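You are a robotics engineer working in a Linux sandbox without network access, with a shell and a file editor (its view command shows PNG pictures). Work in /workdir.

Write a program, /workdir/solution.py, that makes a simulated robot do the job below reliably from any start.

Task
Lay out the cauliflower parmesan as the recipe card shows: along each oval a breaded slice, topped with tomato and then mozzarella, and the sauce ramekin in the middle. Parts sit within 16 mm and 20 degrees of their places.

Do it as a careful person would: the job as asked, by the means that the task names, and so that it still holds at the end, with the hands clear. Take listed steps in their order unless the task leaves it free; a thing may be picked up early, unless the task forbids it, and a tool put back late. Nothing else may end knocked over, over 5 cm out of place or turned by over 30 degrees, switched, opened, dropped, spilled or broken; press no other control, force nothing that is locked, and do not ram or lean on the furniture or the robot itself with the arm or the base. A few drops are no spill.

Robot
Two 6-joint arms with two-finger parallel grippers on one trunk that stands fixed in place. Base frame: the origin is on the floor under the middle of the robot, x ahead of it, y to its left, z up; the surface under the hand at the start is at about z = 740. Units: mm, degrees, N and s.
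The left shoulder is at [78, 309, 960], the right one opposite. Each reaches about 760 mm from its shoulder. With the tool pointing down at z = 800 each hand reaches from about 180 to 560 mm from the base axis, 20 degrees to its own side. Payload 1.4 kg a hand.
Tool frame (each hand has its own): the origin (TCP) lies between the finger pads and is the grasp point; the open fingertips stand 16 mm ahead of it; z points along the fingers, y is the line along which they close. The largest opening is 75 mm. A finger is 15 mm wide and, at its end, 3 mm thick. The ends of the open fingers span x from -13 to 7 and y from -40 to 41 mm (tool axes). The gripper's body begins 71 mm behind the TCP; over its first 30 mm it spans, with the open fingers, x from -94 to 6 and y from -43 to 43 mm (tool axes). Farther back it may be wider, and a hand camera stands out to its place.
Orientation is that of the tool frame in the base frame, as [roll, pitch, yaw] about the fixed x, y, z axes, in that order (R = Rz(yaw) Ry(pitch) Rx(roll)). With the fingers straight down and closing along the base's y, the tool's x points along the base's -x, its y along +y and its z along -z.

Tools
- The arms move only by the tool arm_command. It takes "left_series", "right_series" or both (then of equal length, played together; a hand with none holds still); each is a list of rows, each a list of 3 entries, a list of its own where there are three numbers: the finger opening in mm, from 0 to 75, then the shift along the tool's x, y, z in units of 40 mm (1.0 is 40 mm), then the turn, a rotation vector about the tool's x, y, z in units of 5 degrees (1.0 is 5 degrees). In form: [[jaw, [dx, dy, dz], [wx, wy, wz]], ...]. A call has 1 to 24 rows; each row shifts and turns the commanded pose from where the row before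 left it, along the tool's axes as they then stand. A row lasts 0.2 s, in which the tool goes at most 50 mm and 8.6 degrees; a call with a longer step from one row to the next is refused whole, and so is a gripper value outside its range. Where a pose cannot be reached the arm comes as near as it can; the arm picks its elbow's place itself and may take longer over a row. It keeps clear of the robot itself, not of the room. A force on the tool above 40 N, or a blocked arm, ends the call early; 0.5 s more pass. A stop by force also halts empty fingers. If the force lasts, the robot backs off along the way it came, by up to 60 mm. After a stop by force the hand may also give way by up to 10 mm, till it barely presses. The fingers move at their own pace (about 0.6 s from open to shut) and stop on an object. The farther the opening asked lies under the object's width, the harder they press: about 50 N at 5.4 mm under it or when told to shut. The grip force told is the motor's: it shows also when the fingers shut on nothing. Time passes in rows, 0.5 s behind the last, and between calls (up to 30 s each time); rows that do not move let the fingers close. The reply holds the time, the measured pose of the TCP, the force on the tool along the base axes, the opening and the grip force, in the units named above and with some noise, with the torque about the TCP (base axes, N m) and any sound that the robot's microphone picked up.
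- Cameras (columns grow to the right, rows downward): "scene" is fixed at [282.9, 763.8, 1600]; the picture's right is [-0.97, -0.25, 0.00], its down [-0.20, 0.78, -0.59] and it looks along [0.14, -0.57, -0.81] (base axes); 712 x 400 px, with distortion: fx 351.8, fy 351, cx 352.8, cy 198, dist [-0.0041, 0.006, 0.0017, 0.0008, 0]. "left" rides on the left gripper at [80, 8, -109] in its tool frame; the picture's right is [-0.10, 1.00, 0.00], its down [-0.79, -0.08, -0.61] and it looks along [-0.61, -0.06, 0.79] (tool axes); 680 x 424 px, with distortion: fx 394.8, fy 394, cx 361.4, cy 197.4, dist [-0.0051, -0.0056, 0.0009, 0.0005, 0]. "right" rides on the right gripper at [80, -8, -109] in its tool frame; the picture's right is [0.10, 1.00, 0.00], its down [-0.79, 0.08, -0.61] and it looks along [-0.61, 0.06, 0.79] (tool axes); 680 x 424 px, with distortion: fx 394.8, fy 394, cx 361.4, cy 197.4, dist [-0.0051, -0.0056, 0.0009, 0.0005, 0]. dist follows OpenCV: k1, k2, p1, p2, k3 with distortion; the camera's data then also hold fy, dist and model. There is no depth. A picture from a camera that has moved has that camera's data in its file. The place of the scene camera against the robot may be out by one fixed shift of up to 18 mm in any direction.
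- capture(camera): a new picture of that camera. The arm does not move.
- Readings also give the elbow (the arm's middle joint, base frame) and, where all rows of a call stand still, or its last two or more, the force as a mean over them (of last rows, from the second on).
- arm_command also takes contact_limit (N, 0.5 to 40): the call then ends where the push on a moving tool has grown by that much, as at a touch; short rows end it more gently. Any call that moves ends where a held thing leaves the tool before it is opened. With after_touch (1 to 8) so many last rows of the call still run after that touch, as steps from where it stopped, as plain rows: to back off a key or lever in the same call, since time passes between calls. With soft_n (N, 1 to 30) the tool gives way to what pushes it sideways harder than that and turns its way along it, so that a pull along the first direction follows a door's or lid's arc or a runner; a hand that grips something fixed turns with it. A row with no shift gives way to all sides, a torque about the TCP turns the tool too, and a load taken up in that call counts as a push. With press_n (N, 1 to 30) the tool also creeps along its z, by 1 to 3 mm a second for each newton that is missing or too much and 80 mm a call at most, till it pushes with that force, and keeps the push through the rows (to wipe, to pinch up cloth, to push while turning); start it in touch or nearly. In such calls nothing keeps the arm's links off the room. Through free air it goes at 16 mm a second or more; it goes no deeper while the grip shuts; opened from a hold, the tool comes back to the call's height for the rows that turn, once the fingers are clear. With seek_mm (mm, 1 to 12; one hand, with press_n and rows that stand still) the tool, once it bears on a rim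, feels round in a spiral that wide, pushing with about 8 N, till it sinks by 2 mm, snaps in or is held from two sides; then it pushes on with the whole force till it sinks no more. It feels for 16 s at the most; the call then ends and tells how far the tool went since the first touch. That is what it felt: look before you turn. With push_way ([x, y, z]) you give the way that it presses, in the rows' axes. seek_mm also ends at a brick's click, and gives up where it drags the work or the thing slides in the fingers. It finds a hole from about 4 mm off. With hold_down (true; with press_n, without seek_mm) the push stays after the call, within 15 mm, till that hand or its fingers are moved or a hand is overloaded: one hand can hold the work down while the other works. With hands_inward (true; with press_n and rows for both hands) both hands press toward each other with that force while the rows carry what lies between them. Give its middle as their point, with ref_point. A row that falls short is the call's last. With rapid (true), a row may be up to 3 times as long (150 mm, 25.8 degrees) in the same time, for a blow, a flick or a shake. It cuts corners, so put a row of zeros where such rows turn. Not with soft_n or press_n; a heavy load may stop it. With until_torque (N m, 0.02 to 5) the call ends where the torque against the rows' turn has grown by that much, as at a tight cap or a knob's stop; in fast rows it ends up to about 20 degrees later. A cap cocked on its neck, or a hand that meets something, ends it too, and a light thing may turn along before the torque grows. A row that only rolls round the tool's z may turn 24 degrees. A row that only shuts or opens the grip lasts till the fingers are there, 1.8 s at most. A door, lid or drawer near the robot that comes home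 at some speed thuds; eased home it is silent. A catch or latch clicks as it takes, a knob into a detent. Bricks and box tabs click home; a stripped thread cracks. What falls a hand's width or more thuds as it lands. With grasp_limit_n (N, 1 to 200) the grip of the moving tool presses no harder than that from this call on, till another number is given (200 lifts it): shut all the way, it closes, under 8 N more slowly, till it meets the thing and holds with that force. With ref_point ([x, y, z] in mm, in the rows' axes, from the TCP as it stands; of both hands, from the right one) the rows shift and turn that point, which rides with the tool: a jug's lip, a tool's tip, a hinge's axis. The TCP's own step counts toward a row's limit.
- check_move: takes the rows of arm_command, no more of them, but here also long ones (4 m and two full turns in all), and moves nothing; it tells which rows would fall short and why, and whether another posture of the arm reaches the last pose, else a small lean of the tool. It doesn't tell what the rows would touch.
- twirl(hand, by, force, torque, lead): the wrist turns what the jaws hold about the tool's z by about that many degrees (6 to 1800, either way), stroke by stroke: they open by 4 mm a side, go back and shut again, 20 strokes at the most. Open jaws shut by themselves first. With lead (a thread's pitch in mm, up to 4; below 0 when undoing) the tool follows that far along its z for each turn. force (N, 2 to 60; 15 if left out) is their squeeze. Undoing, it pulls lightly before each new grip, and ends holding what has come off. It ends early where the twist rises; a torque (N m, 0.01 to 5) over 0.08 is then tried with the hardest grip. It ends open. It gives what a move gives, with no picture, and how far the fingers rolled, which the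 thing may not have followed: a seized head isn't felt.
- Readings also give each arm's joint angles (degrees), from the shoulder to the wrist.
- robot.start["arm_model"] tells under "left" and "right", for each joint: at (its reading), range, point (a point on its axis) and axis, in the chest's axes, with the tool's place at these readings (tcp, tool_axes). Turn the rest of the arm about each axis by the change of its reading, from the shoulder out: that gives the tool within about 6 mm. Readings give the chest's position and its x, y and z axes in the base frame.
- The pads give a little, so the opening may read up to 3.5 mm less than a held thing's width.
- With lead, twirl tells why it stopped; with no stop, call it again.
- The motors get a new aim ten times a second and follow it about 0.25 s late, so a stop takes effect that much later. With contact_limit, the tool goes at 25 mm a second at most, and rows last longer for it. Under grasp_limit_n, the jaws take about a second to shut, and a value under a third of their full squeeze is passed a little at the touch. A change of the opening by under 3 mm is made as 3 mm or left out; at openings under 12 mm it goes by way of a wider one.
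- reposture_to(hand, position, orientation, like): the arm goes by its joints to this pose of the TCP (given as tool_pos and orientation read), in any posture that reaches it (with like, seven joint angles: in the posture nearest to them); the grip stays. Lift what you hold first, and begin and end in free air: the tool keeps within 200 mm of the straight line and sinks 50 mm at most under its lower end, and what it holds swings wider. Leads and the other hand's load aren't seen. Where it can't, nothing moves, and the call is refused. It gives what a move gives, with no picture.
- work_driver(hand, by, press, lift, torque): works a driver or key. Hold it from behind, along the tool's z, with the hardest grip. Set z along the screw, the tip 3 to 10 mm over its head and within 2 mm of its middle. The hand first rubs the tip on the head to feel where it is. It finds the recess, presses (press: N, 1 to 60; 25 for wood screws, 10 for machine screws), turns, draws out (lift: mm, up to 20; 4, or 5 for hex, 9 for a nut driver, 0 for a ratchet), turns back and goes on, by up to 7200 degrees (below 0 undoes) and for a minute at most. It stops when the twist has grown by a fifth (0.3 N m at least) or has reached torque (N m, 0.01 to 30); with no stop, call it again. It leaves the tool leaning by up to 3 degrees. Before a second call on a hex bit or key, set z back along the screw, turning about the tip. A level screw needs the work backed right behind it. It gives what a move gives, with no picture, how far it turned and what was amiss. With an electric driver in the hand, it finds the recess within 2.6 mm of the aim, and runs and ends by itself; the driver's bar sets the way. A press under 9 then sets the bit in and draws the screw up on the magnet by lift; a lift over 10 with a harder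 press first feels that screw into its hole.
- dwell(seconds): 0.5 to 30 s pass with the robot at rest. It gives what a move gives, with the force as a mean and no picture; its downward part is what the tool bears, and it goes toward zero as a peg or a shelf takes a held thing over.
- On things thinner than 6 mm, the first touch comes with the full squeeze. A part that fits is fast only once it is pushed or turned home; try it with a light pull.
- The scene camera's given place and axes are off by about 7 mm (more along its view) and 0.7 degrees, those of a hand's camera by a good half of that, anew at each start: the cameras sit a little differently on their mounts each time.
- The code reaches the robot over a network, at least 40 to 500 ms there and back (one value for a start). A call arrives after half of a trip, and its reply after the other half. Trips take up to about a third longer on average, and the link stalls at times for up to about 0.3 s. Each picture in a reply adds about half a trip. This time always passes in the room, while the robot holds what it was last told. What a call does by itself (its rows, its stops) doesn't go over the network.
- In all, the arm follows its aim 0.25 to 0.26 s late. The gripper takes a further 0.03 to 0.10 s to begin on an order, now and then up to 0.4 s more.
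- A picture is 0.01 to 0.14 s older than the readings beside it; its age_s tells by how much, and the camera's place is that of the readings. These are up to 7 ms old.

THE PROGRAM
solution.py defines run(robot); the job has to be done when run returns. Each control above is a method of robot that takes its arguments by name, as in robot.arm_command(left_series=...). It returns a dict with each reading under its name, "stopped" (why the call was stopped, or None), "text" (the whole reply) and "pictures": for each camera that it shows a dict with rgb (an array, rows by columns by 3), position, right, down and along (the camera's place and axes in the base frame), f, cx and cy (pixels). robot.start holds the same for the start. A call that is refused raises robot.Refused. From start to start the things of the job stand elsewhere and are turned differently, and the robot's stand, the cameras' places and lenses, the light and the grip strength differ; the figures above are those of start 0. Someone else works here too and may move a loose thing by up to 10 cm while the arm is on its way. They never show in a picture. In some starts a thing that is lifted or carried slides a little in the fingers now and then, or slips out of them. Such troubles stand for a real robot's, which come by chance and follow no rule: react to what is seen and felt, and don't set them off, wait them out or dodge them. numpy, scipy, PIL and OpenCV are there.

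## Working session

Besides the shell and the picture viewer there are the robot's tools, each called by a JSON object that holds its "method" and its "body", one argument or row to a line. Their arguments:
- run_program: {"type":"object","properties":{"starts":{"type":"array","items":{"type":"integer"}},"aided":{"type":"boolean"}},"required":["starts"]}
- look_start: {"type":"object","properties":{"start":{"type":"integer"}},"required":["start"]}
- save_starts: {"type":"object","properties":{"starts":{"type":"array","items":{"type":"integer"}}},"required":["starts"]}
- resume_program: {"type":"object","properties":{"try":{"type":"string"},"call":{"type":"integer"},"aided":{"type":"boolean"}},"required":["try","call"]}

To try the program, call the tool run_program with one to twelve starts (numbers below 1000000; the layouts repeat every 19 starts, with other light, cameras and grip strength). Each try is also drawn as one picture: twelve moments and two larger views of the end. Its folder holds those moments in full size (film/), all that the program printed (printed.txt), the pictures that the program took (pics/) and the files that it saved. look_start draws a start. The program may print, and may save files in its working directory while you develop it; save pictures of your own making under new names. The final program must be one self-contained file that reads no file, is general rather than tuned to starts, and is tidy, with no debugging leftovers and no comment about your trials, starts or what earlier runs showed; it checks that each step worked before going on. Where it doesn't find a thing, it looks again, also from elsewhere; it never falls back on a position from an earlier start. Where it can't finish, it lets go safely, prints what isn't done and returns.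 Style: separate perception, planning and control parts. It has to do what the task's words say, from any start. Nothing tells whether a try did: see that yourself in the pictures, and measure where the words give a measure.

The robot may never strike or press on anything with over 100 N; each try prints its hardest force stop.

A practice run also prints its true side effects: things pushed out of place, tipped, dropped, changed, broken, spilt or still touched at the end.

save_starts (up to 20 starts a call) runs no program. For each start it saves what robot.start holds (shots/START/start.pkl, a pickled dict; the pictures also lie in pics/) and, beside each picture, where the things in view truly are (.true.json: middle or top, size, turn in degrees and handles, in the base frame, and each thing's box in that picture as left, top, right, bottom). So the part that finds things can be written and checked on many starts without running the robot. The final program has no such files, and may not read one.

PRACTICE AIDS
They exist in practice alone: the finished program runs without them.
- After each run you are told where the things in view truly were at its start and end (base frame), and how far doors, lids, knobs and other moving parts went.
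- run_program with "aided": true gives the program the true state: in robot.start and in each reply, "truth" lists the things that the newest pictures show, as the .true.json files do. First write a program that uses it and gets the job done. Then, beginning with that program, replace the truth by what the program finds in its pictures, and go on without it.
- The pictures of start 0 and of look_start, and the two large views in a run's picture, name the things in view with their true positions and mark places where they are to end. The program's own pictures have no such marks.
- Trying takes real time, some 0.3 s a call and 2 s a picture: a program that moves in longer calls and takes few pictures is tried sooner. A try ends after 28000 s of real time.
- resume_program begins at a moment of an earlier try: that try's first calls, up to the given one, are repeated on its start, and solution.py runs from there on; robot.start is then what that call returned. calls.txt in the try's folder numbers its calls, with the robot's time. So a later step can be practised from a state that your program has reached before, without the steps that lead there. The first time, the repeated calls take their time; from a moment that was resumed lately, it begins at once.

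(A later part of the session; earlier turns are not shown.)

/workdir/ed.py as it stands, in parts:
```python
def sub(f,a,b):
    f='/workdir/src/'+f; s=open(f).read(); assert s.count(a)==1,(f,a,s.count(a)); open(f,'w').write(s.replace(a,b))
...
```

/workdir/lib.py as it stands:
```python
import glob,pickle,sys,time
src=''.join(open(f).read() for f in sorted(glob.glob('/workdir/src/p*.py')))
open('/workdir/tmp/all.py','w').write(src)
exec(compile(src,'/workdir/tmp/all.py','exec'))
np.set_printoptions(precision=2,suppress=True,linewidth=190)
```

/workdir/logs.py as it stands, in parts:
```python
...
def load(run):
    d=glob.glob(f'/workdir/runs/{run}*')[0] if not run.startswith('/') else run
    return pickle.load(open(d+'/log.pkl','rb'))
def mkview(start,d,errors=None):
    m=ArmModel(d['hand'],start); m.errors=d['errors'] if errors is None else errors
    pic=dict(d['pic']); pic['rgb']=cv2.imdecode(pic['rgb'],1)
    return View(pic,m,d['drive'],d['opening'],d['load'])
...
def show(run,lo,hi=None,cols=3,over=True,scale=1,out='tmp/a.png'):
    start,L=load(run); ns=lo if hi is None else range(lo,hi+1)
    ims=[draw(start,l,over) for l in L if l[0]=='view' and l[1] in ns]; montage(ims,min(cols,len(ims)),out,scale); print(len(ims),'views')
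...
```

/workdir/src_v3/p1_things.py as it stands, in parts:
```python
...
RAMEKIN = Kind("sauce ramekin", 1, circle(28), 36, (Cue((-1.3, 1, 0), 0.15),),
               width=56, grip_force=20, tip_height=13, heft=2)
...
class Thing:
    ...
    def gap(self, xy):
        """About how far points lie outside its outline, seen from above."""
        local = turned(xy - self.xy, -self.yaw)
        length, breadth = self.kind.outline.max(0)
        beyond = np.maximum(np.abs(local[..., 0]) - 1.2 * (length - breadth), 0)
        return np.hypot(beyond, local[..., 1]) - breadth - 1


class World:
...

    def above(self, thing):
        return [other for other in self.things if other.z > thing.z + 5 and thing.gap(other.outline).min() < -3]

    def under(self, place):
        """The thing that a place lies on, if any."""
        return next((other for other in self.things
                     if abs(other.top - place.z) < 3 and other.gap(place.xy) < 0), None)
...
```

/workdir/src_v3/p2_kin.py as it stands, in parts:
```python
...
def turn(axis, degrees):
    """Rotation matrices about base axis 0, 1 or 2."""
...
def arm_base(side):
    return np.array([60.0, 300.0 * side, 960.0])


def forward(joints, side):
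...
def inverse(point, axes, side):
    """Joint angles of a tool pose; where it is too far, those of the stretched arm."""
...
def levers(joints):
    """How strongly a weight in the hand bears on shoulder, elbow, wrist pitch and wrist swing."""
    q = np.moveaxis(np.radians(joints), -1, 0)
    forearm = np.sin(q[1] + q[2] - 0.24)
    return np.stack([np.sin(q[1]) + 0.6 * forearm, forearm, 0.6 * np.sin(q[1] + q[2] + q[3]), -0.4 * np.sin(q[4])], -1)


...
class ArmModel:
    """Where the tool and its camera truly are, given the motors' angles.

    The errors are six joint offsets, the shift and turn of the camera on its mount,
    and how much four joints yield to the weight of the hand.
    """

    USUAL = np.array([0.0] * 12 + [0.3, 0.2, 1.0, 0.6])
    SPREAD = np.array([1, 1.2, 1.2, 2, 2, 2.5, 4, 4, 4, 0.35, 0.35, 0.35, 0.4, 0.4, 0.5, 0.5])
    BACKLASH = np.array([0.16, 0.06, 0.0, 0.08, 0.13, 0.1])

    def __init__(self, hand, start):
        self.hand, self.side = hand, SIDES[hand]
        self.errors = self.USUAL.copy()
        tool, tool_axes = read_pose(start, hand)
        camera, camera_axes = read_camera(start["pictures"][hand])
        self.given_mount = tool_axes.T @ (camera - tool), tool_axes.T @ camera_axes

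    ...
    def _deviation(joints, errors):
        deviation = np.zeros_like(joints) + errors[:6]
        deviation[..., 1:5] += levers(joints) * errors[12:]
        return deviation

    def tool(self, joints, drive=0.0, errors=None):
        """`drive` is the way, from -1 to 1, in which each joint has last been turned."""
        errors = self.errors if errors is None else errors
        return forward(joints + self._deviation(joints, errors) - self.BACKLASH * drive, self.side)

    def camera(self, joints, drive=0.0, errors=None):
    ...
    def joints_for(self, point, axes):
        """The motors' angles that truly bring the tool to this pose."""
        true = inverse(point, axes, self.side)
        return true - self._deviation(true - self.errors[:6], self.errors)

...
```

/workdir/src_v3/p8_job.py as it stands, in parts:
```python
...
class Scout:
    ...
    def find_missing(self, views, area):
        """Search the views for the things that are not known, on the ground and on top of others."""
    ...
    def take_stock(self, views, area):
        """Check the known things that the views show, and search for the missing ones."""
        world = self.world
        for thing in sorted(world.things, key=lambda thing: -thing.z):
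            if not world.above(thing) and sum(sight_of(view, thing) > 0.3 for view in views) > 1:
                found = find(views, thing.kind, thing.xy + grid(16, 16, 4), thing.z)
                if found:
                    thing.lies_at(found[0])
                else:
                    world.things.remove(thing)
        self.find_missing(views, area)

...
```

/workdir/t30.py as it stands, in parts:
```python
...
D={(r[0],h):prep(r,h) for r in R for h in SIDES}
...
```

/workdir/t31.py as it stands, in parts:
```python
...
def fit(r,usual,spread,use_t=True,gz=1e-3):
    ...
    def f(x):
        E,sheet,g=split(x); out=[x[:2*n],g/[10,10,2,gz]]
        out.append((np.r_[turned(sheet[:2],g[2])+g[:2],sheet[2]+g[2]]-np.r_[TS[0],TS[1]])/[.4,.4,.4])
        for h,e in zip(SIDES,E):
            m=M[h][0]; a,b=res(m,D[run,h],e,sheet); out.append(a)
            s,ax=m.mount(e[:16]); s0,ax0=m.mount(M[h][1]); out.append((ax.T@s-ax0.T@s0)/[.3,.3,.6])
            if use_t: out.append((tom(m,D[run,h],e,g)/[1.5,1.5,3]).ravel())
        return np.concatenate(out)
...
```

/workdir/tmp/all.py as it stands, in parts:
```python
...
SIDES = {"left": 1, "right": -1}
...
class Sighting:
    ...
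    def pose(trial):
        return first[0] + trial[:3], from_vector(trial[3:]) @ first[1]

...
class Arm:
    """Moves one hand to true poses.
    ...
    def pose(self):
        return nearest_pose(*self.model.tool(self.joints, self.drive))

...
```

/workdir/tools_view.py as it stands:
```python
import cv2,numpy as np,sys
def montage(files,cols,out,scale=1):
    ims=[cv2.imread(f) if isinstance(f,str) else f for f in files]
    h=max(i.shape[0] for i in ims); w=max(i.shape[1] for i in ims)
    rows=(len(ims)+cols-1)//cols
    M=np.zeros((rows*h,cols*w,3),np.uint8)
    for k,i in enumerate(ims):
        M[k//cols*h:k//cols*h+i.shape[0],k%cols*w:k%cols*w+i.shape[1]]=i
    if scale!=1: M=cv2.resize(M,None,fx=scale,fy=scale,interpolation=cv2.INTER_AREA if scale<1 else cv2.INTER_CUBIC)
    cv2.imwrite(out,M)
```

```bash
cd /workdir && cat > t36.py <<'E'
from t31 import *
import t30,copy
from multiprocessing import Pool
D0=copy.deepcopy(D)
def job(a):
    k,ty,st,sz=a
    for key in D:
        if D[key][1] is not None: D[key][1][2][:]=D0[key][1][2]*(1+k)
    u=np.tile(U,(2,1)); u[:,12:16]=[.38,.19,1.8,.81]; u[:,17]=ty
    s=S0.copy(); s[:3]=[1,.5,.5]; s[12:16]=[.15,.15,.25,.15]; s[[16,17,20]]=[st,st,sz]
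    F=[fit(r,u,s) for r in R]; E=np.array([f[1] for f in F]); m=E.mean(0)
    o=[a,'ev %.0f'%sum(f[0] for f in F)]
    G=[fit(r,u,s,use_t=False) for r in R]
    for i,h in enumerate(SIDES):
        z=np.array([np.median(f[3][i][:,2]) for f in G if len(f[3][i])>2]); o+=['  z',h,z.mean().round(1),z.std().round(1), 'xy',np.sqrt(np.mean(np.vstack([f[3][i][:,:2] for f in G])**2)).round(1)]
    return o+[np.array([f[2] for f in F]).std(0)[:3]]
if __name__=='__main__':
    for o in Pool(2).imap(job,[(-.015,-.8,0,0),(-.02,-.8,0,0),(-.025,-.8,0,0),(-.02,-.6,0,0),(-.02,-1,0,0),(-.02,-.8,.15,0),(-.02,-.8,0,.8),(-.02,0,0,0)]): print(*o)
E
export OMP_NUM_THREADS=1 OPENBLAS_NUM_THREADS=1; time python t36.py
```

```text
(-0.015, -0.8, 0, 0) ev 1078   z left 0.8 0.5 xy 2.4   z right -1.1 1.8 xy 3.0 [4.04 2.18 1.33]
(-0.02, -0.8, 0, 0) ev 1092   z left 1.5 0.5 xy 2.5   z right -0.0 1.8 xy 3.1 [3.96 2.08 1.32]
(-0.025, -0.8, 0, 0) ev 1183   z left 2.4 0.6 xy 2.7   z right 1.1 1.8 xy 3.2 [3.85 1.96 1.28]
(-0.02, -0.6, 0, 0) ev 1099   z left 2.0 0.6 xy 2.5   z right -0.4 1.8 xy 3.3 [3.94 2.03 1.31]
(-0.02, -1, 0, 0) ev 1145   z left 1.1 0.3 xy 2.3   z right 0.4 2.1 xy 3.5 [4.15 2.15 1.42]
(-0.02, -0.8, 0.15, 0) ev 1094   z left 1.5 0.5 xy 2.4   z right -0.0 1.8 xy 3.3 [3.96 2.04 1.31]
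(-0.02, -0.8, 0, 0.8) ev 1091   z left 1.6 0.7 xy 2.8   z right -0.1 1.8 xy 3.1 [3.97 2.04 1.31]
(-0.02, 0, 0, 0) ev 1233   z left 3.9 0.9 xy 2.7   z right -1.1 1.4 xy 3.2 [4.01 2.03 1.34]
real	0m36.765s
user	1m12.193s
sys	0m0.038s
```

```bash
cd /workdir && cat ed.py && python - <<'E'
from ed import *
sub('p2_kin.py','''    The errors are six joint offsets, the shift and turn of the camera on its mount,
    and how much four joints yield to the weight of the hand.
    """

    USUAL = np.array([0.0] * 12 + [0.3, 0.2, 1.0, 0.6])
    SPREAD = np.array([1, 1.2, 1.2, 2, 2, 2.5, 4, 4, 4, 0.35, 0.35, 0.35, 0.4, 0.4, 0.5, 0.5])
''','''    The errors are six joint offsets, the shift and turn of the camera on its mount, how
    much four joints yield to the weight of the hand, and how the arm's base is pitched.
    """

    USUAL = np.array([0.0] * 12 + [0.38, 0.19, 1.8, 0.8, -0.75])
    SPREAD = np.array([1, 0.6, 0.6, 2, 2, 2.5, 4, 4, 4, 0.35, 0.35, 0.35, 0.2, 0.2, 0.3, 0.2, 0.15])
''')
sub('p2_kin.py','levers(joints) * errors[12:]','levers(joints) * errors[12:16]')
sub('p2_kin.py','''        return forward(joints + self._deviation(joints, errors) - self.BACKLASH * drive, self.side)
''','''        point, axes = forward(joints + self._deviation(joints, errors) - self.BACKLASH * drive, self.side)
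        return self._pitched(point, axes, errors[16])
''')
sub('p2_kin.py','''    def tool(self, joints''','''    def _pitched(self, point, axes, degrees):
        base, pitch = arm_base(self.side), turn(1, degrees)
        return base + (point - base) @ pitch.T, pitch @ axes

    def tool(self, joints''')
sub('p2_kin.py','''        true = inverse(point, axes, self.side)
''','''        true = inverse(*self._pitched(point, axes, -self.errors[16]), self.side)
''')
E
sed -i "s/m.errors=d\['errors'\] if errors is None else errors/m.errors=np.r_[d['errors'],0][:17] if errors is None else errors/" logs.py; grep -n "errors" logs.py; grep -c "" runs/018_start2*/trace.txt; grep -h "down" runs/018_start2[089]/trace.txt | awk '{print}' | sed 's/.*gap//' | tr '\n' ';' | cut -c1-2500
```

```text
def sub(f,a,b):
    f='/workdir/src/'+f; s=open(f).read(); assert s.count(a)==1,(f,a,s.count(a)); open(f,'w').write(s.replace(a,b))
def between(f,a,b,new):
    f='/workdir/src/'+f; s=open(f).read(); assert s.count(a)==1,(f,a,s.count(a)); i=s.index(a); j=s.index(b,i) if b else len(s); open(f,'w').write(s[:i]+new+s[j:])
6:def mkview(start,d,errors=None):
7:    m=ArmModel(d['hand'],start); m.errors=np.r_[d['errors'],0][:17] if errors is None else errors
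runs/018_start20/trace.txt:118
runs/018_start21/trace.txt:180
runs/018_start28/trace.txt:132
runs/018_start29/trace.txt:119
 [0.7 0.3 2. ] w 74.9 0.0; [-0.7  0.3  0.6] w 55.0 4.2; [ 0.5 -1.1  0.3] w 73.9 0.1; [-0.9  1.2 -1. ] w 53.4 6.3; [1.  0.1 0.3] w 74.6 0.0; [ 0.2  1.7 -0.8] w 56.3 4.1; [ 0.7 -0.   0.1] w 74.2 0.2; [-2.3  0.1 -0.1] w 55.7 6.6; [-0.1  1.1 -0.6] w 69.4 0.1; [-0.4 -0.7  0.2] w 48.0 0.6; [-1.2 -0.6 -0.2] w 70.1 0.0; [-0.  -0.6 -1.1] w 48.3 0.8; [-0.3 -1.9  0.1] w 69.1 0.1; [ 0.9  0.3 -1.8] w 46.7 2.5; [ 1.2  1.4 -0.6] w 69.8 0.1; [ 0.7 -1.8 -0.2] w 48.0 1.3; [-2.2 -0.8 -0.9] w 59.8 0.0; [-2.7 -1.  -0.8] w 40.0 6.1; [-1.2  1.4 -1.1] w 59.8 0.0; [-0.4  0.4  0.3] w 40.0 5.2; [1.  2.  0.6] w 59.8 0.1; [ 0.2 -2.3 -0.5] w 40.0 6.9; [-0.7 -0.   0.3] w 60.2 0.1; [-0.2 -1.  -0.9] w 40.0 5.7; [0.1 0.6 2.5] w 74.9 0.0; [-1.8  0.6 -1.2] w 55.7 19.9; [ 0.1 -0.2 -0.4] w 75.0 0.3; [-1.4  0.7 -0.8] w 52.8 7.6; [-0.1 -0.6  0.4] w 73.8 0.2; [ 0.3 -0.6 -1.3] w 53.4 2.4; [-2.4 -0.5 -1.3] w 74.4 0.1; [-1.2 -0.1 -0.6] w 54.0 6.9; [-1.3 -0.2 -1.2] w 74.1 0.1; [-2.2 -1.6 -1.2] w 52.8 3.9; [-0.5  0.4  0.8] w 73.8 0.0; [ 0.1 -1.2 -1. ] w 52.5 4.7; [-0.7  2.1 -0.4] w 68.7 0.2; [ 0.4  0.6 -1.2] w 48.0 0.9; [-1.8 -2.5 -1. ] w 69.9 0.1; [-1.2  0.1  1. ] w 46.8 2.0; [ 0.4  0.4 -1.2] w 69.9 0.8; [-0.6  0.5  0.5] w 47.1 1.0; [ 0.3 -0.9  1.2] w 69.9 0.1; [-0.7 -0.7 -1.4] w 45.6 2.7; [ 0.3 -0.   0.1] w 59.7 0.1; [-2.  -2.6 -0.3] w 39.9 6.7; [-1.5  2.2 -1. ] w 60.3 0.3; [-0.7 -0.4  2.4] w 39.6 6.8; [-2.2 -1.1 -0.7] w 60.0 0.0; [ 0.  -0.7  1.3] w 39.9 5.7; [-1.  -0.5 -0.5] w 60.0 0.2; [-0.7  0.2  2.3] w 39.9 4.1; [-2.1  0.5 -1.2] w 74.7 0.1; [-1.9  1.4 -1.1] w 55.2 16.1; [ 0.3 -0.5  0.1] w 75.0 0.1; [-0.1  0.4 -0.6] w 52.0 5.5; [-1.   0.1  0.1] w 74.1 0.1; [-0.5 -0.2 -0.8] w 51.5 1.7; [-1.7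 -1.3 -0.4] w 74.5 0.0; [-0.7  1.6 -0.7] w 53.7 5.6; [-0.1  0.5  2.7] w 73.8 0.0; [-2.2  1.8 -1.3] w 54.1 6.2; [-0.1  0.4 -1.5] w 70.0 0.1; [-0.3 -1.2  0.7] w 46.1 2.2; [ 0.3 -0.   0.4] w 69.9 0.2; [-1.1 -0.4  0.4] w 46.8 1.6; [ 0.4 -1.4 -1.3] w 69.0 0.1; [-1.  -2.9 -1.1] w 46.9 1.5; [ 1.2  0.5 -0.3] w 69.9 0.1; [0.2 1.6 0.9] w 46.4 1.9; [-0.4  0.6  0.1] w 59.8 0.1; [-1.9  0.7 -1.8] w 39.8 4.8; [ 0.3 -0.6  0.3] w 60.4 0.0; [ 0.6 -0.6 -1.4] w 39.8 3.7; [ 0.6  1.3 -0.5] w 59.8 0.1; [-0.9 -0.8 -1. ] w 40.0 4.2; [-0.4 -0.8 -1.3] w 59.7 0.1; [-0.8 -0.3  0.4] w 40.0 5.0; [-2.8  0.8 -1.5] w 75.0 0.0; [-0.5 -0.3 -1. ] w 55.6 19.2;
```

```bash
cd /workdir && python - <<'E'
from ed import *
sub('p1_things.py','''    def above(self, thing):
        return [other for other in self.things if other.z > thing.z + 5 and thing.gap(other.outline).min() < -3]
''','''    def above(self, thing):
        """The things that lie on it. Of two that overlap on one level, the later leans on the earlier."""
        later = self.things[self.things.index(thing) + 1:]
        return [other for other in self.things
                if other.z > thing.z + (-5 if other in later else 5) and thing.gap(other.outline).min() < -3]
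''')
sub('p8_job.py','''        """Check the known things that the views show, and search for the missing ones."""
        world = self.world
        for thing in sorted(world.things, key=lambda thing: -thing.z):
''','''        """Check the known things that the views show. The missing ones come first, as they may cover others."""
        world = self.world
        self.find_missing(views, area)
        for thing in sorted(world.things[::-1], key=lambda thing: -thing.z):
''')
E
cat >> src/dev.py <<'E'
E
cat src/dev.py > src/drop.py; cat >> src/drop.py <<'E'


# fault injection: let the part fall somewhere on the way
_rng = np.random.default_rng(0)
_old_play = Arm._play
_state = dict(armed=None, n=0)
_old_grip = Arm.grip
def _grip(arm, part):
    _old_grip(arm, part)
    if _state["n"] == 0:
        _state["rng"] = np.random.default_rng(int(abs(arm.robot.start["left_tool_pos"][0] * 10 + arm.robot.start["right_tool_pos"][1] * 1000)))
    _state["n"] += 1
    r = _state["rng"]
    _state["armed"] = r.uniform(0.15, 1) if part.kind is not RAMEKIN and r.random() < 0.4 and _state.setdefault("drops", 0) < 6 else None
Arm.grip = _grip
def _play(arm, rows, command, rest=2, **o):
    if arm.held and _state["armed"] and len(rows) > 8 and arm.pose[2] > 810:
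        k = int(len(rows) * _state["armed"]); _state["armed"] = None; _state["drops"] += 1
        z = [[0, 0, 0], [0, 0, 0]]
        rows = rows[:k] + [[min(arm.opening + 7, 75)] + z] * 3 + rows[k:]
        print("DROP", arm.held.kind.name, arm.robot.n)
    return _old_play(arm, rows, command, rest, **o)
Arm._play = _play
E
python build.py dev
```

```text
1896 lines
```

{"method": "run_program", "body": {
  "starts": [30,31,32,34,35,36,37],
  "aided": true
}}

```text
start 30: the program ran to its end; ended at 1010 s after 439 calls; force stops 0; side effects: none; picture: runs/019_start30/film.png
truly, at the start (base frame, mm): lined baking sheet middle [398.0, 208.0, 747.0], turned -95.0 degrees; breaded cauliflower slice middle [316.0, 576.0, 753.0], turned -88.0 degrees; tomato slice middle [287.0, -128.0, 749.0], turned -88.0 degrees; vegan mozzarella slice middle [284.0, -55.0, 749.0], turned -88.0 degrees; breaded cauliflower slice middle [312.0, 458.0, 753.0], turned 85.0 degrees; tomato slice middle [384.0, -51.0, 749.0], turned -38.0 degrees; vegan mozzarella slice middle [289.0, -200.0, 749.0], turned -88.0 degrees; breaded cauliflower slice middle [417.0, 572.0, 753.0], turned 92.0 degrees; tomato slice middle [389.0, -197.0, 749.0], turned 12.0 degrees; vegan mozzarella slice middle [387.0, -124.0, 749.0], turned -88.0 degrees; breaded cauliflower slice middle [412.0, 454.0, 753.0], turned -95.0 degrees; tomato slice middle [487.0, -121.0, 749.0], turned 62.0 degrees; vegan mozzarella slice middle [489.0, -194.0, 749.0], turned -88.0 degrees; sauce ramekin middle [517.0, 449.0, 762.0], turned -92.0 degrees; topping tray middle [387.0, -124.0, 747.0], turned -88.0 degrees; cauliflower tray middle [419.0, 513.0, 747.0], turned -92.0 degrees
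truly, at the end (base frame, mm): lined baking sheet middle [398.0, 208.0, 747.0], turned -95.0 degrees; breaded cauliflower slice middle [354.0, 299.0, 753.0], turned -98.0 degrees; tomato slice middle [352.0, 302.0, 767.0], turned -34.0 degrees; vegan mozzarella slice middle [355.0, 301.0, 778.0], turned -33.0 degrees; breaded cauliflower slice middle [342.0, 123.0, 753.0], turned -98.0 degrees; tomato slice middle [455.0, 292.0, 767.0], turned 8.0 degrees; vegan mozzarella slice middle [342.0, 126.0, 778.0], turned -92.0 degrees; breaded cauliflower slice middle [442.0, 114.0, 753.0], turned -97.0 degrees; tomato slice middle [343.0, 128.0, 767.0], turned 8.0 degrees; vegan mozzarella slice middle [456.0, 291.0, 778.0], turned -42.0 degrees; breaded cauliflower slice middle [455.0, 291.0, 753.0], turned -98.0 degrees; tomato slice middle [443.0, 119.0, 767.0], turned 80.0 degrees; vegan mozzarella slice middle [443.0, 120.0, 778.0], turned -82.0 degrees; sauce ramekin middle [399.0, 208.0, 762.0], turned -102.0 degrees; cauliflower tray middle [419.0, 513.0, 747.0], turned -92.0 degrees; unbreaded cauliflower slice middle [521.0, 561.0, 752.0], turned -84.0 degrees
All parts are in place.
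calls 439 time 1010.1 cpu 26

start 31: the program ran to its end; ended at 1068 s after 450 calls; force stops 0; side effects: none; picture: runs/019_start31/film.png
truly, at the start (base frame, mm): lined baking sheet middle [419.0, 174.0, 747.0], turned -103.0 degrees; breaded cauliflower slice middle [310.0, 584.0, 753.0], turned -92.0 degrees; tomato slice middle [285.0, -139.0, 749.0], turned -90.0 degrees; vegan mozzarella slice middle [285.0, -66.0, 749.0], turned -90.0 degrees; breaded cauliflower slice middle [297.0, 466.0, 753.0], turned 81.0 degrees; tomato slice middle [385.0, -66.0, 749.0], turned -40.0 degrees; vegan mozzarella slice middle [286.0, -212.0, 749.0], turned -90.0 degrees; breaded cauliflower slice middle [410.0, 572.0, 753.0], turned 88.0 degrees; tomato slice middle [386.0, -212.0, 749.0], turned 10.0 degrees; vegan mozzarella slice middle [385.0, -139.0, 749.0], turned -90.0 degrees; breaded cauliflower slice middle [397.0, 455.0, 753.0], turned -99.0 degrees; tomato slice middle [485.0, -138.0, 749.0], turned 60.0 degrees; vegan mozzarella slice middle [486.0, -211.0, 749.0], turned -90.0 degrees; sauce ramekin middle [501.0, 442.0, 762.0], turned -96.0 degrees; topping tray middle [385.0, -139.0, 747.0], turned -90.0 degrees; cauliflower tray middle [408.0, 513.0, 747.0], turned -96.0 degrees
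truly, at the end (base frame, mm): lined baking sheet middle [419.0, 174.0, 747.0], turned -103.0 degrees; breaded cauliflower slice middle [389.0, 273.0, 753.0], turned -104.0 degrees; tomato slice middle [391.0, 272.0, 767.0], turned -22.0 degrees; vegan mozzarella slice middle [393.0, 272.0, 778.0], turned -23.0 degrees; tomato slice middle [488.0, 247.0, 767.0], turned 17.0 degrees; vegan mozzarella slice middle [489.0, 248.0, 778.0], turned -43.0 degrees; breaded cauliflower slice middle [485.0, 248.0, 753.0], turned -105.0 degrees; sauce ramekin middle [418.0, 174.0, 762.0], turned -116.0 degrees; cauliflower tray middle [408.0, 513.0, 747.0], turned -96.0 degrees; topping tray middle [385.0, -139.0, 747.0], turned -90.0 degrees
Looking again: a breaded slice does not lie between the fingers.
All parts are in place.
calls 450 time 1067.4 cpu 27

start 32: the program ran to its end; ended at 1172 s after 462 calls; force stops 0; side effects: none; picture: runs/019_start32/film.png
truly, at the start (base frame, mm): lined baking sheet middle [508.0, 123.0, 747.0], turned -78.0 degrees; breaded cauliflower slice middle [397.0, 529.0, 753.0], turned -92.0 degrees; tomato slice middle [389.0, -199.0, 749.0], turned -89.0 degrees; vegan mozzarella slice middle [387.0, -126.0, 749.0], turned -89.0 degrees; breaded cauliflower slice middle [386.0, 411.0, 753.0], turned 81.0 degrees; tomato slice middle [487.0, -123.0, 749.0], turned -39.0 degrees; vegan mozzarella slice middle [390.0, -272.0, 749.0], turned -89.0 degrees; breaded cauliflower slice middle [497.0, 519.0, 753.0], turned 88.0 degrees; tomato slice middle [490.0, -269.0, 749.0], turned 11.0 degrees; vegan mozzarella slice middle [489.0, -196.0, 749.0], turned -89.0 degrees; breaded cauliflower slice middle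 [485.0, 402.0, 753.0], turned -99.0 degrees; tomato slice middle [589.0, -194.0, 749.0], turned 61.0 degrees; vegan mozzarella slice middle [590.0, -267.0, 749.0], turned -89.0 degrees; sauce ramekin middle [590.0, 390.0, 762.0], turned -96.0 degrees; cauliflower tray middle [496.0, 460.0, 747.0], turned -96.0 degrees; unbreaded cauliflower slice middle [600.0, 502.0, 752.0], turned -88.0 degrees
truly, at the end (base frame, mm): lined baking sheet middle [508.0, 123.0, 747.0], turned -78.0 degrees; breaded cauliflower slice middle [538.0, 220.0, 753.0], turned -81.0 degrees; tomato slice middle [446.0, 198.0, 767.0], turned -52.0 degrees; vegan mozzarella slice middle [540.0, 219.0, 778.0], turned -47.0 degrees; breaded cauliflower slice middle [477.0, 24.0, 753.0], turned -81.0 degrees; tomato slice middle [539.0, 219.0, 767.0], turned 3.0 degrees; vegan mozzarella slice middle [480.0, 29.0, 778.0], turned -87.0 degrees; breaded cauliflower slice middle [572.0, 44.0, 753.0], turned -80.0 degrees; tomato slice middle [476.0, 29.0, 767.0], turned 3.0 degrees; vegan mozzarella slice middle [443.0, 201.0, 778.0], turned -47.0 degrees; breaded cauliflower slice middle [442.0, 199.0, 753.0], turned -78.0 degrees; tomato slice middle [574.0, 47.0, 767.0], turned 83.0 degrees; vegan mozzarella slice middle [572.0, 48.0, 778.0], turned -17.0 degrees; sauce ramekin middle [505.0, 122.0, 762.0], turned -126.0 degrees; cauliflower tray middle [496.0, 460.0, 747.0], turned -96.0 degrees; topping tray middle [489.0, -196.0, 747.0], turned -89.0 degrees
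All parts are in place.
calls 462 time 1172.1 cpu 24

start 34: the program ran to its end; ended at 1122 s after 449 calls; force stops 0; side effects: none; picture: runs/019_start34/film.png
truly, at the start (base frame, mm): lined baking sheet middle [403.0, 109.0, 747.0], turned -88.0 degrees; breaded cauliflower slice middle [237.0, 487.0, 753.0], turned -76.0 degrees; tomato slice middle [236.0, -210.0, 749.0], turned -90.0 degrees; vegan mozzarella slice middle [236.0, -137.0, 749.0], turned -90.0 degrees; breaded cauliflower slice middle [258.0, 371.0, 753.0], turned 97.0 degrees; tomato slice middle [336.0, -136.0, 749.0], turned -40.0 degrees; vegan mozzarella slice middle [236.0, -283.0, 749.0], turned -90.0 degrees; breaded cauliflower slice middle [336.0, 505.0, 753.0], turned 104.0 degrees; tomato slice middle [336.0, -282.0, 749.0], turned 10.0 degrees; vegan mozzarella slice middle [336.0, -209.0, 749.0], turned -90.0 degrees; breaded cauliflower slice middle [356.0, 389.0, 753.0], turned -83.0 degrees; tomato slice middle [436.0, -209.0, 749.0], turned 60.0 degrees; vegan mozzarella slice middle [436.0, -282.0, 749.0], turned -90.0 degrees; sauce ramekin middle [460.0, 406.0, 762.0], turned -80.0 degrees; topping tray middle [336.0, -209.0, 747.0], turned -90.0 degrees; cauliflower tray middle [351.0, 448.0, 747.0], turned -80.0 degrees
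truly, at the end (base frame, mm): lined baking sheet middle [403.0, 109.0, 747.0], turned -88.0 degrees; breaded cauliflower slice middle [350.0, 194.0, 753.0], turned -88.0 degrees; tomato slice middle [357.0, 19.0, 767.0], turned -127.0 degrees; vegan mozzarella slice middle [354.0, 196.0, 778.0], turned -96.0 degrees; breaded cauliflower slice middle [355.0, 19.0, 753.0], turned -89.0 degrees; tomato slice middle [449.0, 200.0, 767.0], turned 3.0 degrees; vegan mozzarella slice middle [357.0, 20.0, 778.0], turned -166.0 degrees; breaded cauliflower slice middle [449.0, 199.0, 753.0], turned -90.0 degrees; tomato slice middle [457.0, 23.0, 767.0], turned 4.0 degrees; vegan mozzarella slice middle [451.0, 198.0, 778.0], turned -46.0 degrees; breaded cauliflower slice middle [456.0, 22.0, 753.0], turned -89.0 degrees; tomato slice middle [355.0, 199.0, 767.0], turned 114.0 degrees; vegan mozzarella slice middle [460.0, 25.0, 778.0], turned -97.0 degrees; sauce ramekin middle [403.0, 109.0, 762.0], turned -130.0 degrees; cauliflower tray middle [351.0, 448.0, 747.0], turned -80.0 degrees; unbreaded cauliflower slice middle [440.0, 516.0, 752.0], turned -72.0 degrees
All parts are in place.
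calls 449 time 1121.7 cpu 32

start 35: the program ran to its end; ended at 1169 s after 513 calls; force stops 0; side effects: none; picture: runs/019_start35/film.png
truly, at the start (base frame, mm): lined baking sheet middle [528.0, 164.0, 747.0], turned -80.0 degrees; breaded cauliflower slice middle [379.0, 574.0, 753.0], turned -88.0 degrees; tomato slice middle [398.0, -158.0, 749.0], turned -89.0 degrees; vegan mozzarella slice middle [397.0, -85.0, 749.0], turned -89.0 degrees; breaded cauliflower slice middle [376.0, 456.0, 753.0], turned 85.0 degrees; tomato slice middle [497.0, -83.0, 749.0], turned -39.0 degrees; vegan mozzarella slice middle [399.0, -231.0, 749.0], turned -89.0 degrees; breaded cauliflower slice middle [479.0, 571.0, 753.0], turned 92.0 degrees; tomato slice middle [499.0, -229.0, 749.0], turned 11.0 degrees; vegan mozzarella slice middle [498.0, -156.0, 749.0], turned -89.0 degrees; breaded cauliflower slice middle [476.0, 453.0, 753.0], turned -95.0 degrees; tomato slice middle [598.0, -155.0, 749.0], turned 61.0 degrees; vegan mozzarella slice middle [599.0, -228.0, 749.0], turned -89.0 degrees; sauce ramekin middle [581.0, 449.0, 762.0], turned -92.0 degrees; cauliflower tray middle [483.0, 512.0, 747.0], turned -92.0 degrees; topping tray middle [498.0, -156.0, 747.0], turned -89.0 degrees
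truly, at the end (base frame, mm): lined baking sheet middle [528.0, 164.0, 747.0], turned -80.0 degrees; breaded cauliflower slice middle [463.0, 240.0, 753.0], turned -84.0 degrees; tomato slice middle [467.0, 242.0, 767.0], turned -50.0 degrees; vegan mozzarella slice middle [466.0, 241.0, 778.0], turned -49.0 degrees; breaded cauliflower slice middle [493.0, 66.0, 753.0], turned -83.0 degrees; tomato slice middle [565.0, 258.0, 767.0], turned 11.0 degrees; vegan mozzarella slice middle [591.0, 84.0, 778.0], turned -50.0 degrees; breaded cauliflower slice middle [589.0, 85.0, 753.0], turned -83.0 degrees; tomato slice middle [496.0, 70.0, 767.0], turned 2.0 degrees; vegan mozzarella slice middle [563.0, 258.0, 778.0], turned -38.0 degrees; breaded cauliflower slice middle [564.0, 259.0, 753.0], turned -82.0 degrees; tomato slice middle [594.0, 87.0, 767.0], turned 90.0 degrees; vegan mozzarella slice middle [497.0, 71.0, 778.0], turned -9.0 degrees; sauce ramekin middle [527.0, 163.0, 762.0], turned -131.0 degrees; cauliflower tray middle [483.0, 512.0, 747.0], turned -92.0 degrees; topping tray middle [498.0, -156.0, 747.0], turned -89.0 degrees
Looking again: the fingers do not get down beside a tomato slice.
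Looking again: a tomato slice does not lie between the fingers.
All parts are in place.
calls 513 time 1169.3 cpu 32

start 36: the program ran to its end; ended at 1128 s after 498 calls; force stops 0; side effects: none; picture: runs/019_start36/film.png
truly, at the start (base frame, mm): lined baking sheet middle [430.0, 114.0, 747.0], turned -84.0 degrees; breaded cauliflower slice middle [365.0, 490.0, 753.0], turned -72.0 degrees; tomato slice middle [335.0, -228.0, 749.0], turned -91.0 degrees; vegan mozzarella slice middle [337.0, -155.0, 749.0], turned -91.0 degrees; breaded cauliflower slice middle [394.0, 376.0, 753.0], turned 101.0 degrees; tomato slice middle [437.0, -157.0, 749.0], turned -41.0 degrees; vegan mozzarella slice middle [334.0, -301.0, 749.0], turned -91.0 degrees; breaded cauliflower slice middle [462.0, 514.0, 753.0], turned 108.0 degrees; tomato slice middle [434.0, -303.0, 749.0], turned 9.0 degrees; vegan mozzarella slice middle [435.0, -230.0, 749.0], turned -91.0 degrees; breaded cauliflower slice middle [491.0, 400.0, 753.0], turned -79.0 degrees; tomato slice middle [535.0, -232.0, 749.0], turned 59.0 degrees; vegan mozzarella slice middle [534.0, -305.0, 749.0], turned -91.0 degrees; sauce ramekin middle [593.0, 425.0, 762.0], turned -76.0 degrees; cauliflower tray middle [481.0, 458.0, 747.0], turned -76.0 degrees; topping tray middle [435.0, -230.0, 747.0], turned -91.0 degrees
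truly, at the end (base frame, mm): lined baking sheet middle [430.0, 114.0, 747.0], turned -84.0 degrees; breaded cauliflower slice middle [370.0, 198.0, 753.0], turned -83.0 degrees; tomato slice middle [371.0, 198.0, 767.0], turned -83.0 degrees; vegan mozzarella slice middle [473.0, 205.0, 778.0], turned -48.0 degrees; breaded cauliflower slice middle [389.0, 18.0, 753.0], turned -85.0 degrees; tomato slice middle [475.0, 215.0, 767.0], turned -1.0 degrees; vegan mozzarella slice middle [389.0, 22.0, 778.0], turned -83.0 degrees; breaded cauliflower slice middle [471.0, 206.0, 753.0], turned -85.0 degrees; tomato slice middle [389.0, 23.0, 767.0], turned 7.0 degrees; vegan mozzarella slice middle [370.0, 198.0, 778.0], turned -44.0 degrees; breaded cauliflower slice middle [487.0, 31.0, 753.0], turned -81.0 degrees; tomato slice middle [490.0, 33.0, 767.0], turned 87.0 degrees; vegan mozzarella slice middle [489.0, 33.0, 778.0], turned -93.0 degrees; sauce ramekin middle [426.0, 114.0, 762.0], turned -146.0 degrees; topping tray middle [436.0, -230.0, 747.0], turned -91.0 degrees; cauliflower tray middle [481.0, 458.0, 747.0], turned -76.0 degrees
All parts are in place.
calls 498 time 1128.1 cpu 29

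start 37: the program ran to its end; ended at 1082 s after 463 calls; force stops 0; side effects: none; picture: runs/019_start37/film.png
truly, at the start (base frame, mm): lined baking sheet middle [478.0, 105.0, 747.0], turned -92.0 degrees; breaded cauliflower slice middle [369.0, 515.0, 753.0], turned -98.0 degrees; tomato slice middle [341.0, -217.0, 749.0], turned -89.0 degrees; vegan mozzarella slice middle [339.0, -144.0, 749.0], turned -89.0 degrees; breaded cauliflower slice middle [345.0, 400.0, 753.0], turned 75.0 degrees; tomato slice middle [439.0, -142.0, 749.0], turned -39.0 degrees; vegan mozzarella slice middle [343.0, -290.0, 749.0], turned -89.0 degrees; breaded cauliflower slice middle [467.0, 495.0, 753.0], turned 82.0 degrees; tomato slice middle [443.0, -288.0, 749.0], turned 11.0 degrees; vegan mozzarella slice middle [441.0, -215.0, 749.0], turned -89.0 degrees; breaded cauliflower slice middle [443.0, 380.0, 753.0], turned -105.0 degrees; tomato slice middle [541.0, -213.0, 749.0], turned 61.0 degrees; vegan mozzarella slice middle [542.0, -286.0, 749.0], turned -89.0 degrees; sauce ramekin middle [546.0, 358.0, 762.0], turned -102.0 degrees; topping tray middle [441.0, -215.0, 747.0], turned -89.0 degrees; cauliflower tray middle [460.0, 436.0, 747.0], turned -102.0 degrees
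truly, at the end (base frame, mm): lined baking sheet middle [478.0, 105.0, 747.0], turned -92.0 degrees; breaded cauliflower slice middle [430.0, 192.0, 753.0], turned -93.0 degrees; tomato slice middle [430.0, 194.0, 767.0], turned -42.0 degrees; vegan mozzarella slice middle [531.0, 192.0, 778.0], turned -42.0 degrees; breaded cauliflower slice middle [423.0, 19.0, 753.0], turned -93.0 degrees; tomato slice middle [529.0, 191.0, 767.0], turned -2.0 degrees; vegan mozzarella slice middle [427.0, 21.0, 778.0], turned -102.0 degrees; breaded cauliflower slice middle [523.0, 16.0, 753.0], turned -94.0 degrees; tomato slice middle [425.0, 20.0, 767.0], turned -12.0 degrees; vegan mozzarella slice middle [431.0, 195.0, 778.0], turned -42.0 degrees; breaded cauliflower slice middle [531.0, 192.0, 753.0], turned -93.0 degrees; tomato slice middle [526.0, 16.0, 767.0], turned 89.0 degrees; vegan mozzarella slice middle [523.0, 15.0, 778.0], turned -92.0 degrees; sauce ramekin middle [476.0, 105.0, 762.0], turned -142.0 degrees; topping tray middle [441.0, -215.0, 747.0], turned -89.0 degrees; cauliflower tray middle [460.0, 436.0, 747.0], turned -102.0 degrees
All parts are in place.
calls 463 time 1081.5 cpu 26
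```

```bash
cd /workdir; python ev.py 019; grep -B8 -A8 "Looking" runs/019_start31/trace.txt | cut -c1-200; grep -B5 -A9 "Looking" runs/019_start35/trace.txt | cut -c1-200
```

```text
019_start30 b 2.7 yaw 3 t 4.3 v 4.9 s 1.0 | picks 13 views 106 maxF 7 sounds 
019_start31 b 2.6 yaw 2 t 1.6 v 3.1 s 1.0 | picks 13 views 107 maxF 8 sounds 
019_start32 b 4.6 yaw 3 t 5.2 v 3.6 s 3.2 | picks 13 views 111 maxF 8 sounds 
019_start34 b 1.2 yaw 2 t 6.3 v 4.5 s 0.0 | picks 13 views 107 maxF 7 sounds 
019_start35 b 3.7 yaw 4 t 3.5 v 3.8 s 1.4 | picks 13 views 123 maxF 8 sounds 
019_start36 b 3.3 yaw 3 t 9.4 v 3.0 s 4.0 | picks 14 views 110 maxF 9 sounds 
019_start37 b 2.9 yaw 2 t 2.1 v 3.0 s 2.0 | picks 13 views 112 maxF 8 sounds 
   #128 look [0.7 0. ]
   #129 down [388.2 453.  763.5] gap [-1.  -0.2 -1. ] w 75.0 0.0
   #130 grip 52.2 5.8
   #134 place [-0.9 -0.6] 0.0 views 1
   #138 down [477.  247.3 764.1] gap [ 0.5  0.6 -0.2] w 52.2 5.1
   #143 confirm [-1.3 -1.3] -2.0 views 1
#143 left breaded slice [302.5 583. ] -> [381.4 270.6] cost 0.3
   #145 confirm [0.7 0. ] 0.5 views 1
Looking again: a breaded slice does not lie between the fingers.
#149 survey [303.2 583. ]
   sheet [410.2 173.6] -103.0 trays [(array([398.5, 514.7]), -6), (array([ 376.8, -138.2]), 0)]
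   s(495,443,744)0.84 b(327,566,744,-91,r0.31)0.94 b(403,572,744,89,r0.32)0.93 b(290,467,744,81,r0.28)0.86 u(504,556,744,-83,r0.11)0.73 t(377,-65,744)0.93 t(478,-137,744)0.90 t(277,-139,744)0.87 t(378
#161 left breaded slice [289.8 466.7] -> [341.7  99.1] cost 0.2
   #163 confirm [-0.7 -2. ] 2.1 views 1
   #166 look [-0.7  1.3]
   #167 down [288.3 464.6 763.5] gap [0.5 0.1 0.2] w 74.2 0.0
   #168 grip 53.3 6.4
   #208 confirm [-2.2 -0.7] -1.0 views 1
#208 left tomato slice [ 397.1 -153.5] -> [459.2 246.7] cost 0.6
   #211 confirm [-3.3 -0.3]  views 1
   #215 look [-0.7  0.7]
   #216 down [ 390.5 -150.   762.8] gap [-1.9  6.1 -8.4] w 69.9 0.0
Looking again: the fingers do not get down beside a tomato slice.
#217 survey [ 393.1 -153.1]
   sheet [523.7 168.7] -80.0 trays [(array([472.7, 519. ]), -1), (array([ 494.4, -150.3]), 2)]
   s(576,456,744)0.90 u(576,569,744,-79,r0.06)0.76 t(499,-224,744)0.92 t(494,-78,744)0.88 t(597,-149,744)0.88 t(397,-154,744)0.88 m(394,-80,744)0.96 m(397,-226,744)0.90 m(597,-222,744)0.78 m(495,-151,
#237 left tomato slice [ 397.1 -153.8] -> [459.2 246.7] cost 0.6
   #241 confirm [-3.7  0.3]  views 1
   #244 look [-0.6  0.7]
   #247 down [ 390.2 -149.7  762.8] gap [ 2.2 -2.2  0.2] w 69.9 0.0
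   #250 STOP stopped in row 2 (left hand): the held thing left the tool; the commanded pose is now the  []
   #251 grip 48.2 1.7
--
   #314 place [-0.7  1.2] -0.0 views 1
   #320 down [552.4 265.4 780.4] gap [-0.8  1.1 -0.8] w 48.3 0.7
   #325 confirm [ 2.5 -1. ]  views 1
#325 right tomato slice [ 594.6 -149.8] -> [588.5  91.4] cost 4.1
   #330 confirm [2.  2.7]  views 1
Looking again: a tomato slice does not lie between the fingers.
#334 survey [ 596.6 -147.1]
   sheet [522.1 169.6] -80.0 trays [(array([472.7, 519. ]), -1), (array([ 496.5, -149.7]), 2)]
   s(576,456,744)0.90 u(576,569,744,-79,r0.06)0.76 t(597,-148,744)0.88 m(397,-81,744)0.96 m(399,-225,744)0.90 m(598,-220,744)0.78 m(496,-150,744)0.73 b(557,265,744,-79,r0.28)0.90 b(488,73,744,-81,r0.2
#353 right tomato slice [ 597.5 -148.3] -> [586.6  91.6] cost 4.1
   #359 confirm [-0.3  1.3]  views 1
   #362 look [-3.7  0. ]
   #365 down [ 585.8 -148.3  761.4] gap [-0.2 -1.6 -0.7] w 69.1 0.2
   #368 STOP stopped in row 2 (right hand): the held thing left the tool; the commanded pose is now the []
   #369 grip 48.5 1.0
```

```bash
cd /workdir && cat >> logs.py <<'E'
def moves(run,lo,hi):
    start,L=load(run)
    for l in L:
        if l[0]=='move' and lo<=l[1]<=hi:
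            d=l[2]; print(l[1],d['hand'][0],d['kind'],d['goal'].round(1),'pose',d['pose'].round(1),'j',d['joints'].round(1),'lead',(d['command']-d['joints']).round(1))
E
python -c "
from logs import *
moves('019_start35',211,217); moves('019_start35',241,248); moves('019_start35',330,334); moves('019_start35',359,365)
show('019_start35',[215,244,330,333,359,362],scale=.8)
"
```

```text
213 l go [ 391.2 -150.7  820. ] pose [ 391.9 -150.8  821.4  -50.    21.9] j [-53.7  64.8  40.8  50.6  -0.8   5.2] lead [-0.3  1.4  1.7 -1.9  0.7  0.8]
214 l shift [ 391.2 -150.7  783.8] pose [ 391.1 -152.3  785.6  -50.1   20.9] j [-53.9  68.5  41.5  47.3  -0.8   5.3] lead [-0.3  2.2 -0.8 -0.9  0.7  0.7]
216 l shift [ 390.5 -150.   762.8] pose [ 392.4 -156.1  771.2  -50.2   21.4] j [-54.   70.2  41.5  45.1  -0.8   5.3] lead [-0.2  2.4 -0.1 -0.8  0.7  0.7]
217 l shift [ 392.4 -156.1  820. ] pose [ 392.7 -154.9  815.5  -50.2   22.6] j [-53.9  65.2  41.3  49.   -0.8   5.2] lead [-0.3 -2.9  0.1  0.9  0.7  0.8]
242 l go [ 390.8 -150.4  820. ] pose [ 391.2 -146.1  815.2  -49.9   21.2] j [-53.5  64.3  43.1  49.5  -0.9   5.1] lead [-0.5  1.7 -0.2 -1.1  0.8  0.9]
243 l shift [ 390.8 -150.4  783.8] pose [ 391.8 -152.6  787.8  -49.9   21.5] j [-53.9  67.4  43.3  45.9  -0.7   5.4] lead [-0.4  2.2 -0.3 -1.   0.6  0.6]
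245 l nudge [-1.5  2.9  0. ] pose [ 391.9 -153.3  788.4  -49.9   21.7] j [-53.9  67.4  43.2  46.   -0.8   5.4] lead [-0.4  2.2 -0.2  1.8  0.7  0.6]
246 l nudge [-1.6  3.6  0. ] pose [ 390.8 -147.4  788.2  -49.7   20.5] j [-53.5  67.1  43.4  47.2  -0.7   5.4] lead [ 0.1 -2.3 -0.4  1.6  0.6  0.6]
247 l shift [ 390.2 -149.7  762.8] pose [ 388.  -147.5  762.5  -49.8   19.6] j [-53.9  69.9  43.8  44.9  -0.6   5.5] lead [-0.2  1.7 -0.5 -1.6  0.5  0.5]
331 r go [ 588.9 -148.5  820. ] pose [ 588.1 -149.9  818.6    9.9   45.7] j [16.2 42.5 94.2 -2.4 -4.4 -4.6] lead [ 0.4 -2.4  1.1 -1.6  0.8  0.7]
332 r shift [ 588.9 -148.5  782.4] pose [ 590.8 -147.7  786.5   10.2   45.7] j [16.3 47.3 94.2 -7.  -4.2 -4.5] lead [ 0.4  1.6 -0.  -1.   0.6  0.6]
334 r shift [ 590.8 -147.7  820. ] pose [ 591.  -148.6  818.7   10.1   46.6] j [16.2 42.8 94.2 -3.4 -4.2 -4.5] lead [ 0.5 -2.4 -0.   0.8  0.6  0.6]
360 r go [ 589.5 -148.3  820. ] pose [ 588.  -150.7  816.6    9.5   45.5] j [16.2 42.8 94.  -2.2 -4.7 -4.8] lead [ 0.3 -2.3  1.1 -1.7  1.1  0.8]
361 r shift [ 589.5 -148.3  782.4] pose [ 591.8 -147.4  789.1    9.7   45.9] j [16.4 47.1 94.  -6.8 -4.6 -4.9] lead [ 0.4  1.9  0.  -1.2  1.   0.9]
363 r nudge [-6. -1.  0.] pose [ 587.4 -146.4  790.6   10.    44.8] j [16.6 46.4 94.  -5.  -4.6 -4.8] lead [ 0.2 -2.1  0.   1.2  1.   0.8]
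364 r shift [ 585.8 -148.3  761.4] pose [ 587.3 -145.8  766.6   10.3   44.5] j [16.4 49.9 94.  -8.2 -4.4 -4.7] lead [-0.3  1.7  0.  -1.   0.8  0.7]
365 r nudge [-1.5 -2.6 -4. ] pose [ 586.  -146.8  762.1   10.2   44.1] j [16.3 50.4 94.  -8.1 -4.4 -4.7] lead [-0.4  1.5  0.   1.   0.8  0.7]
6 views
```

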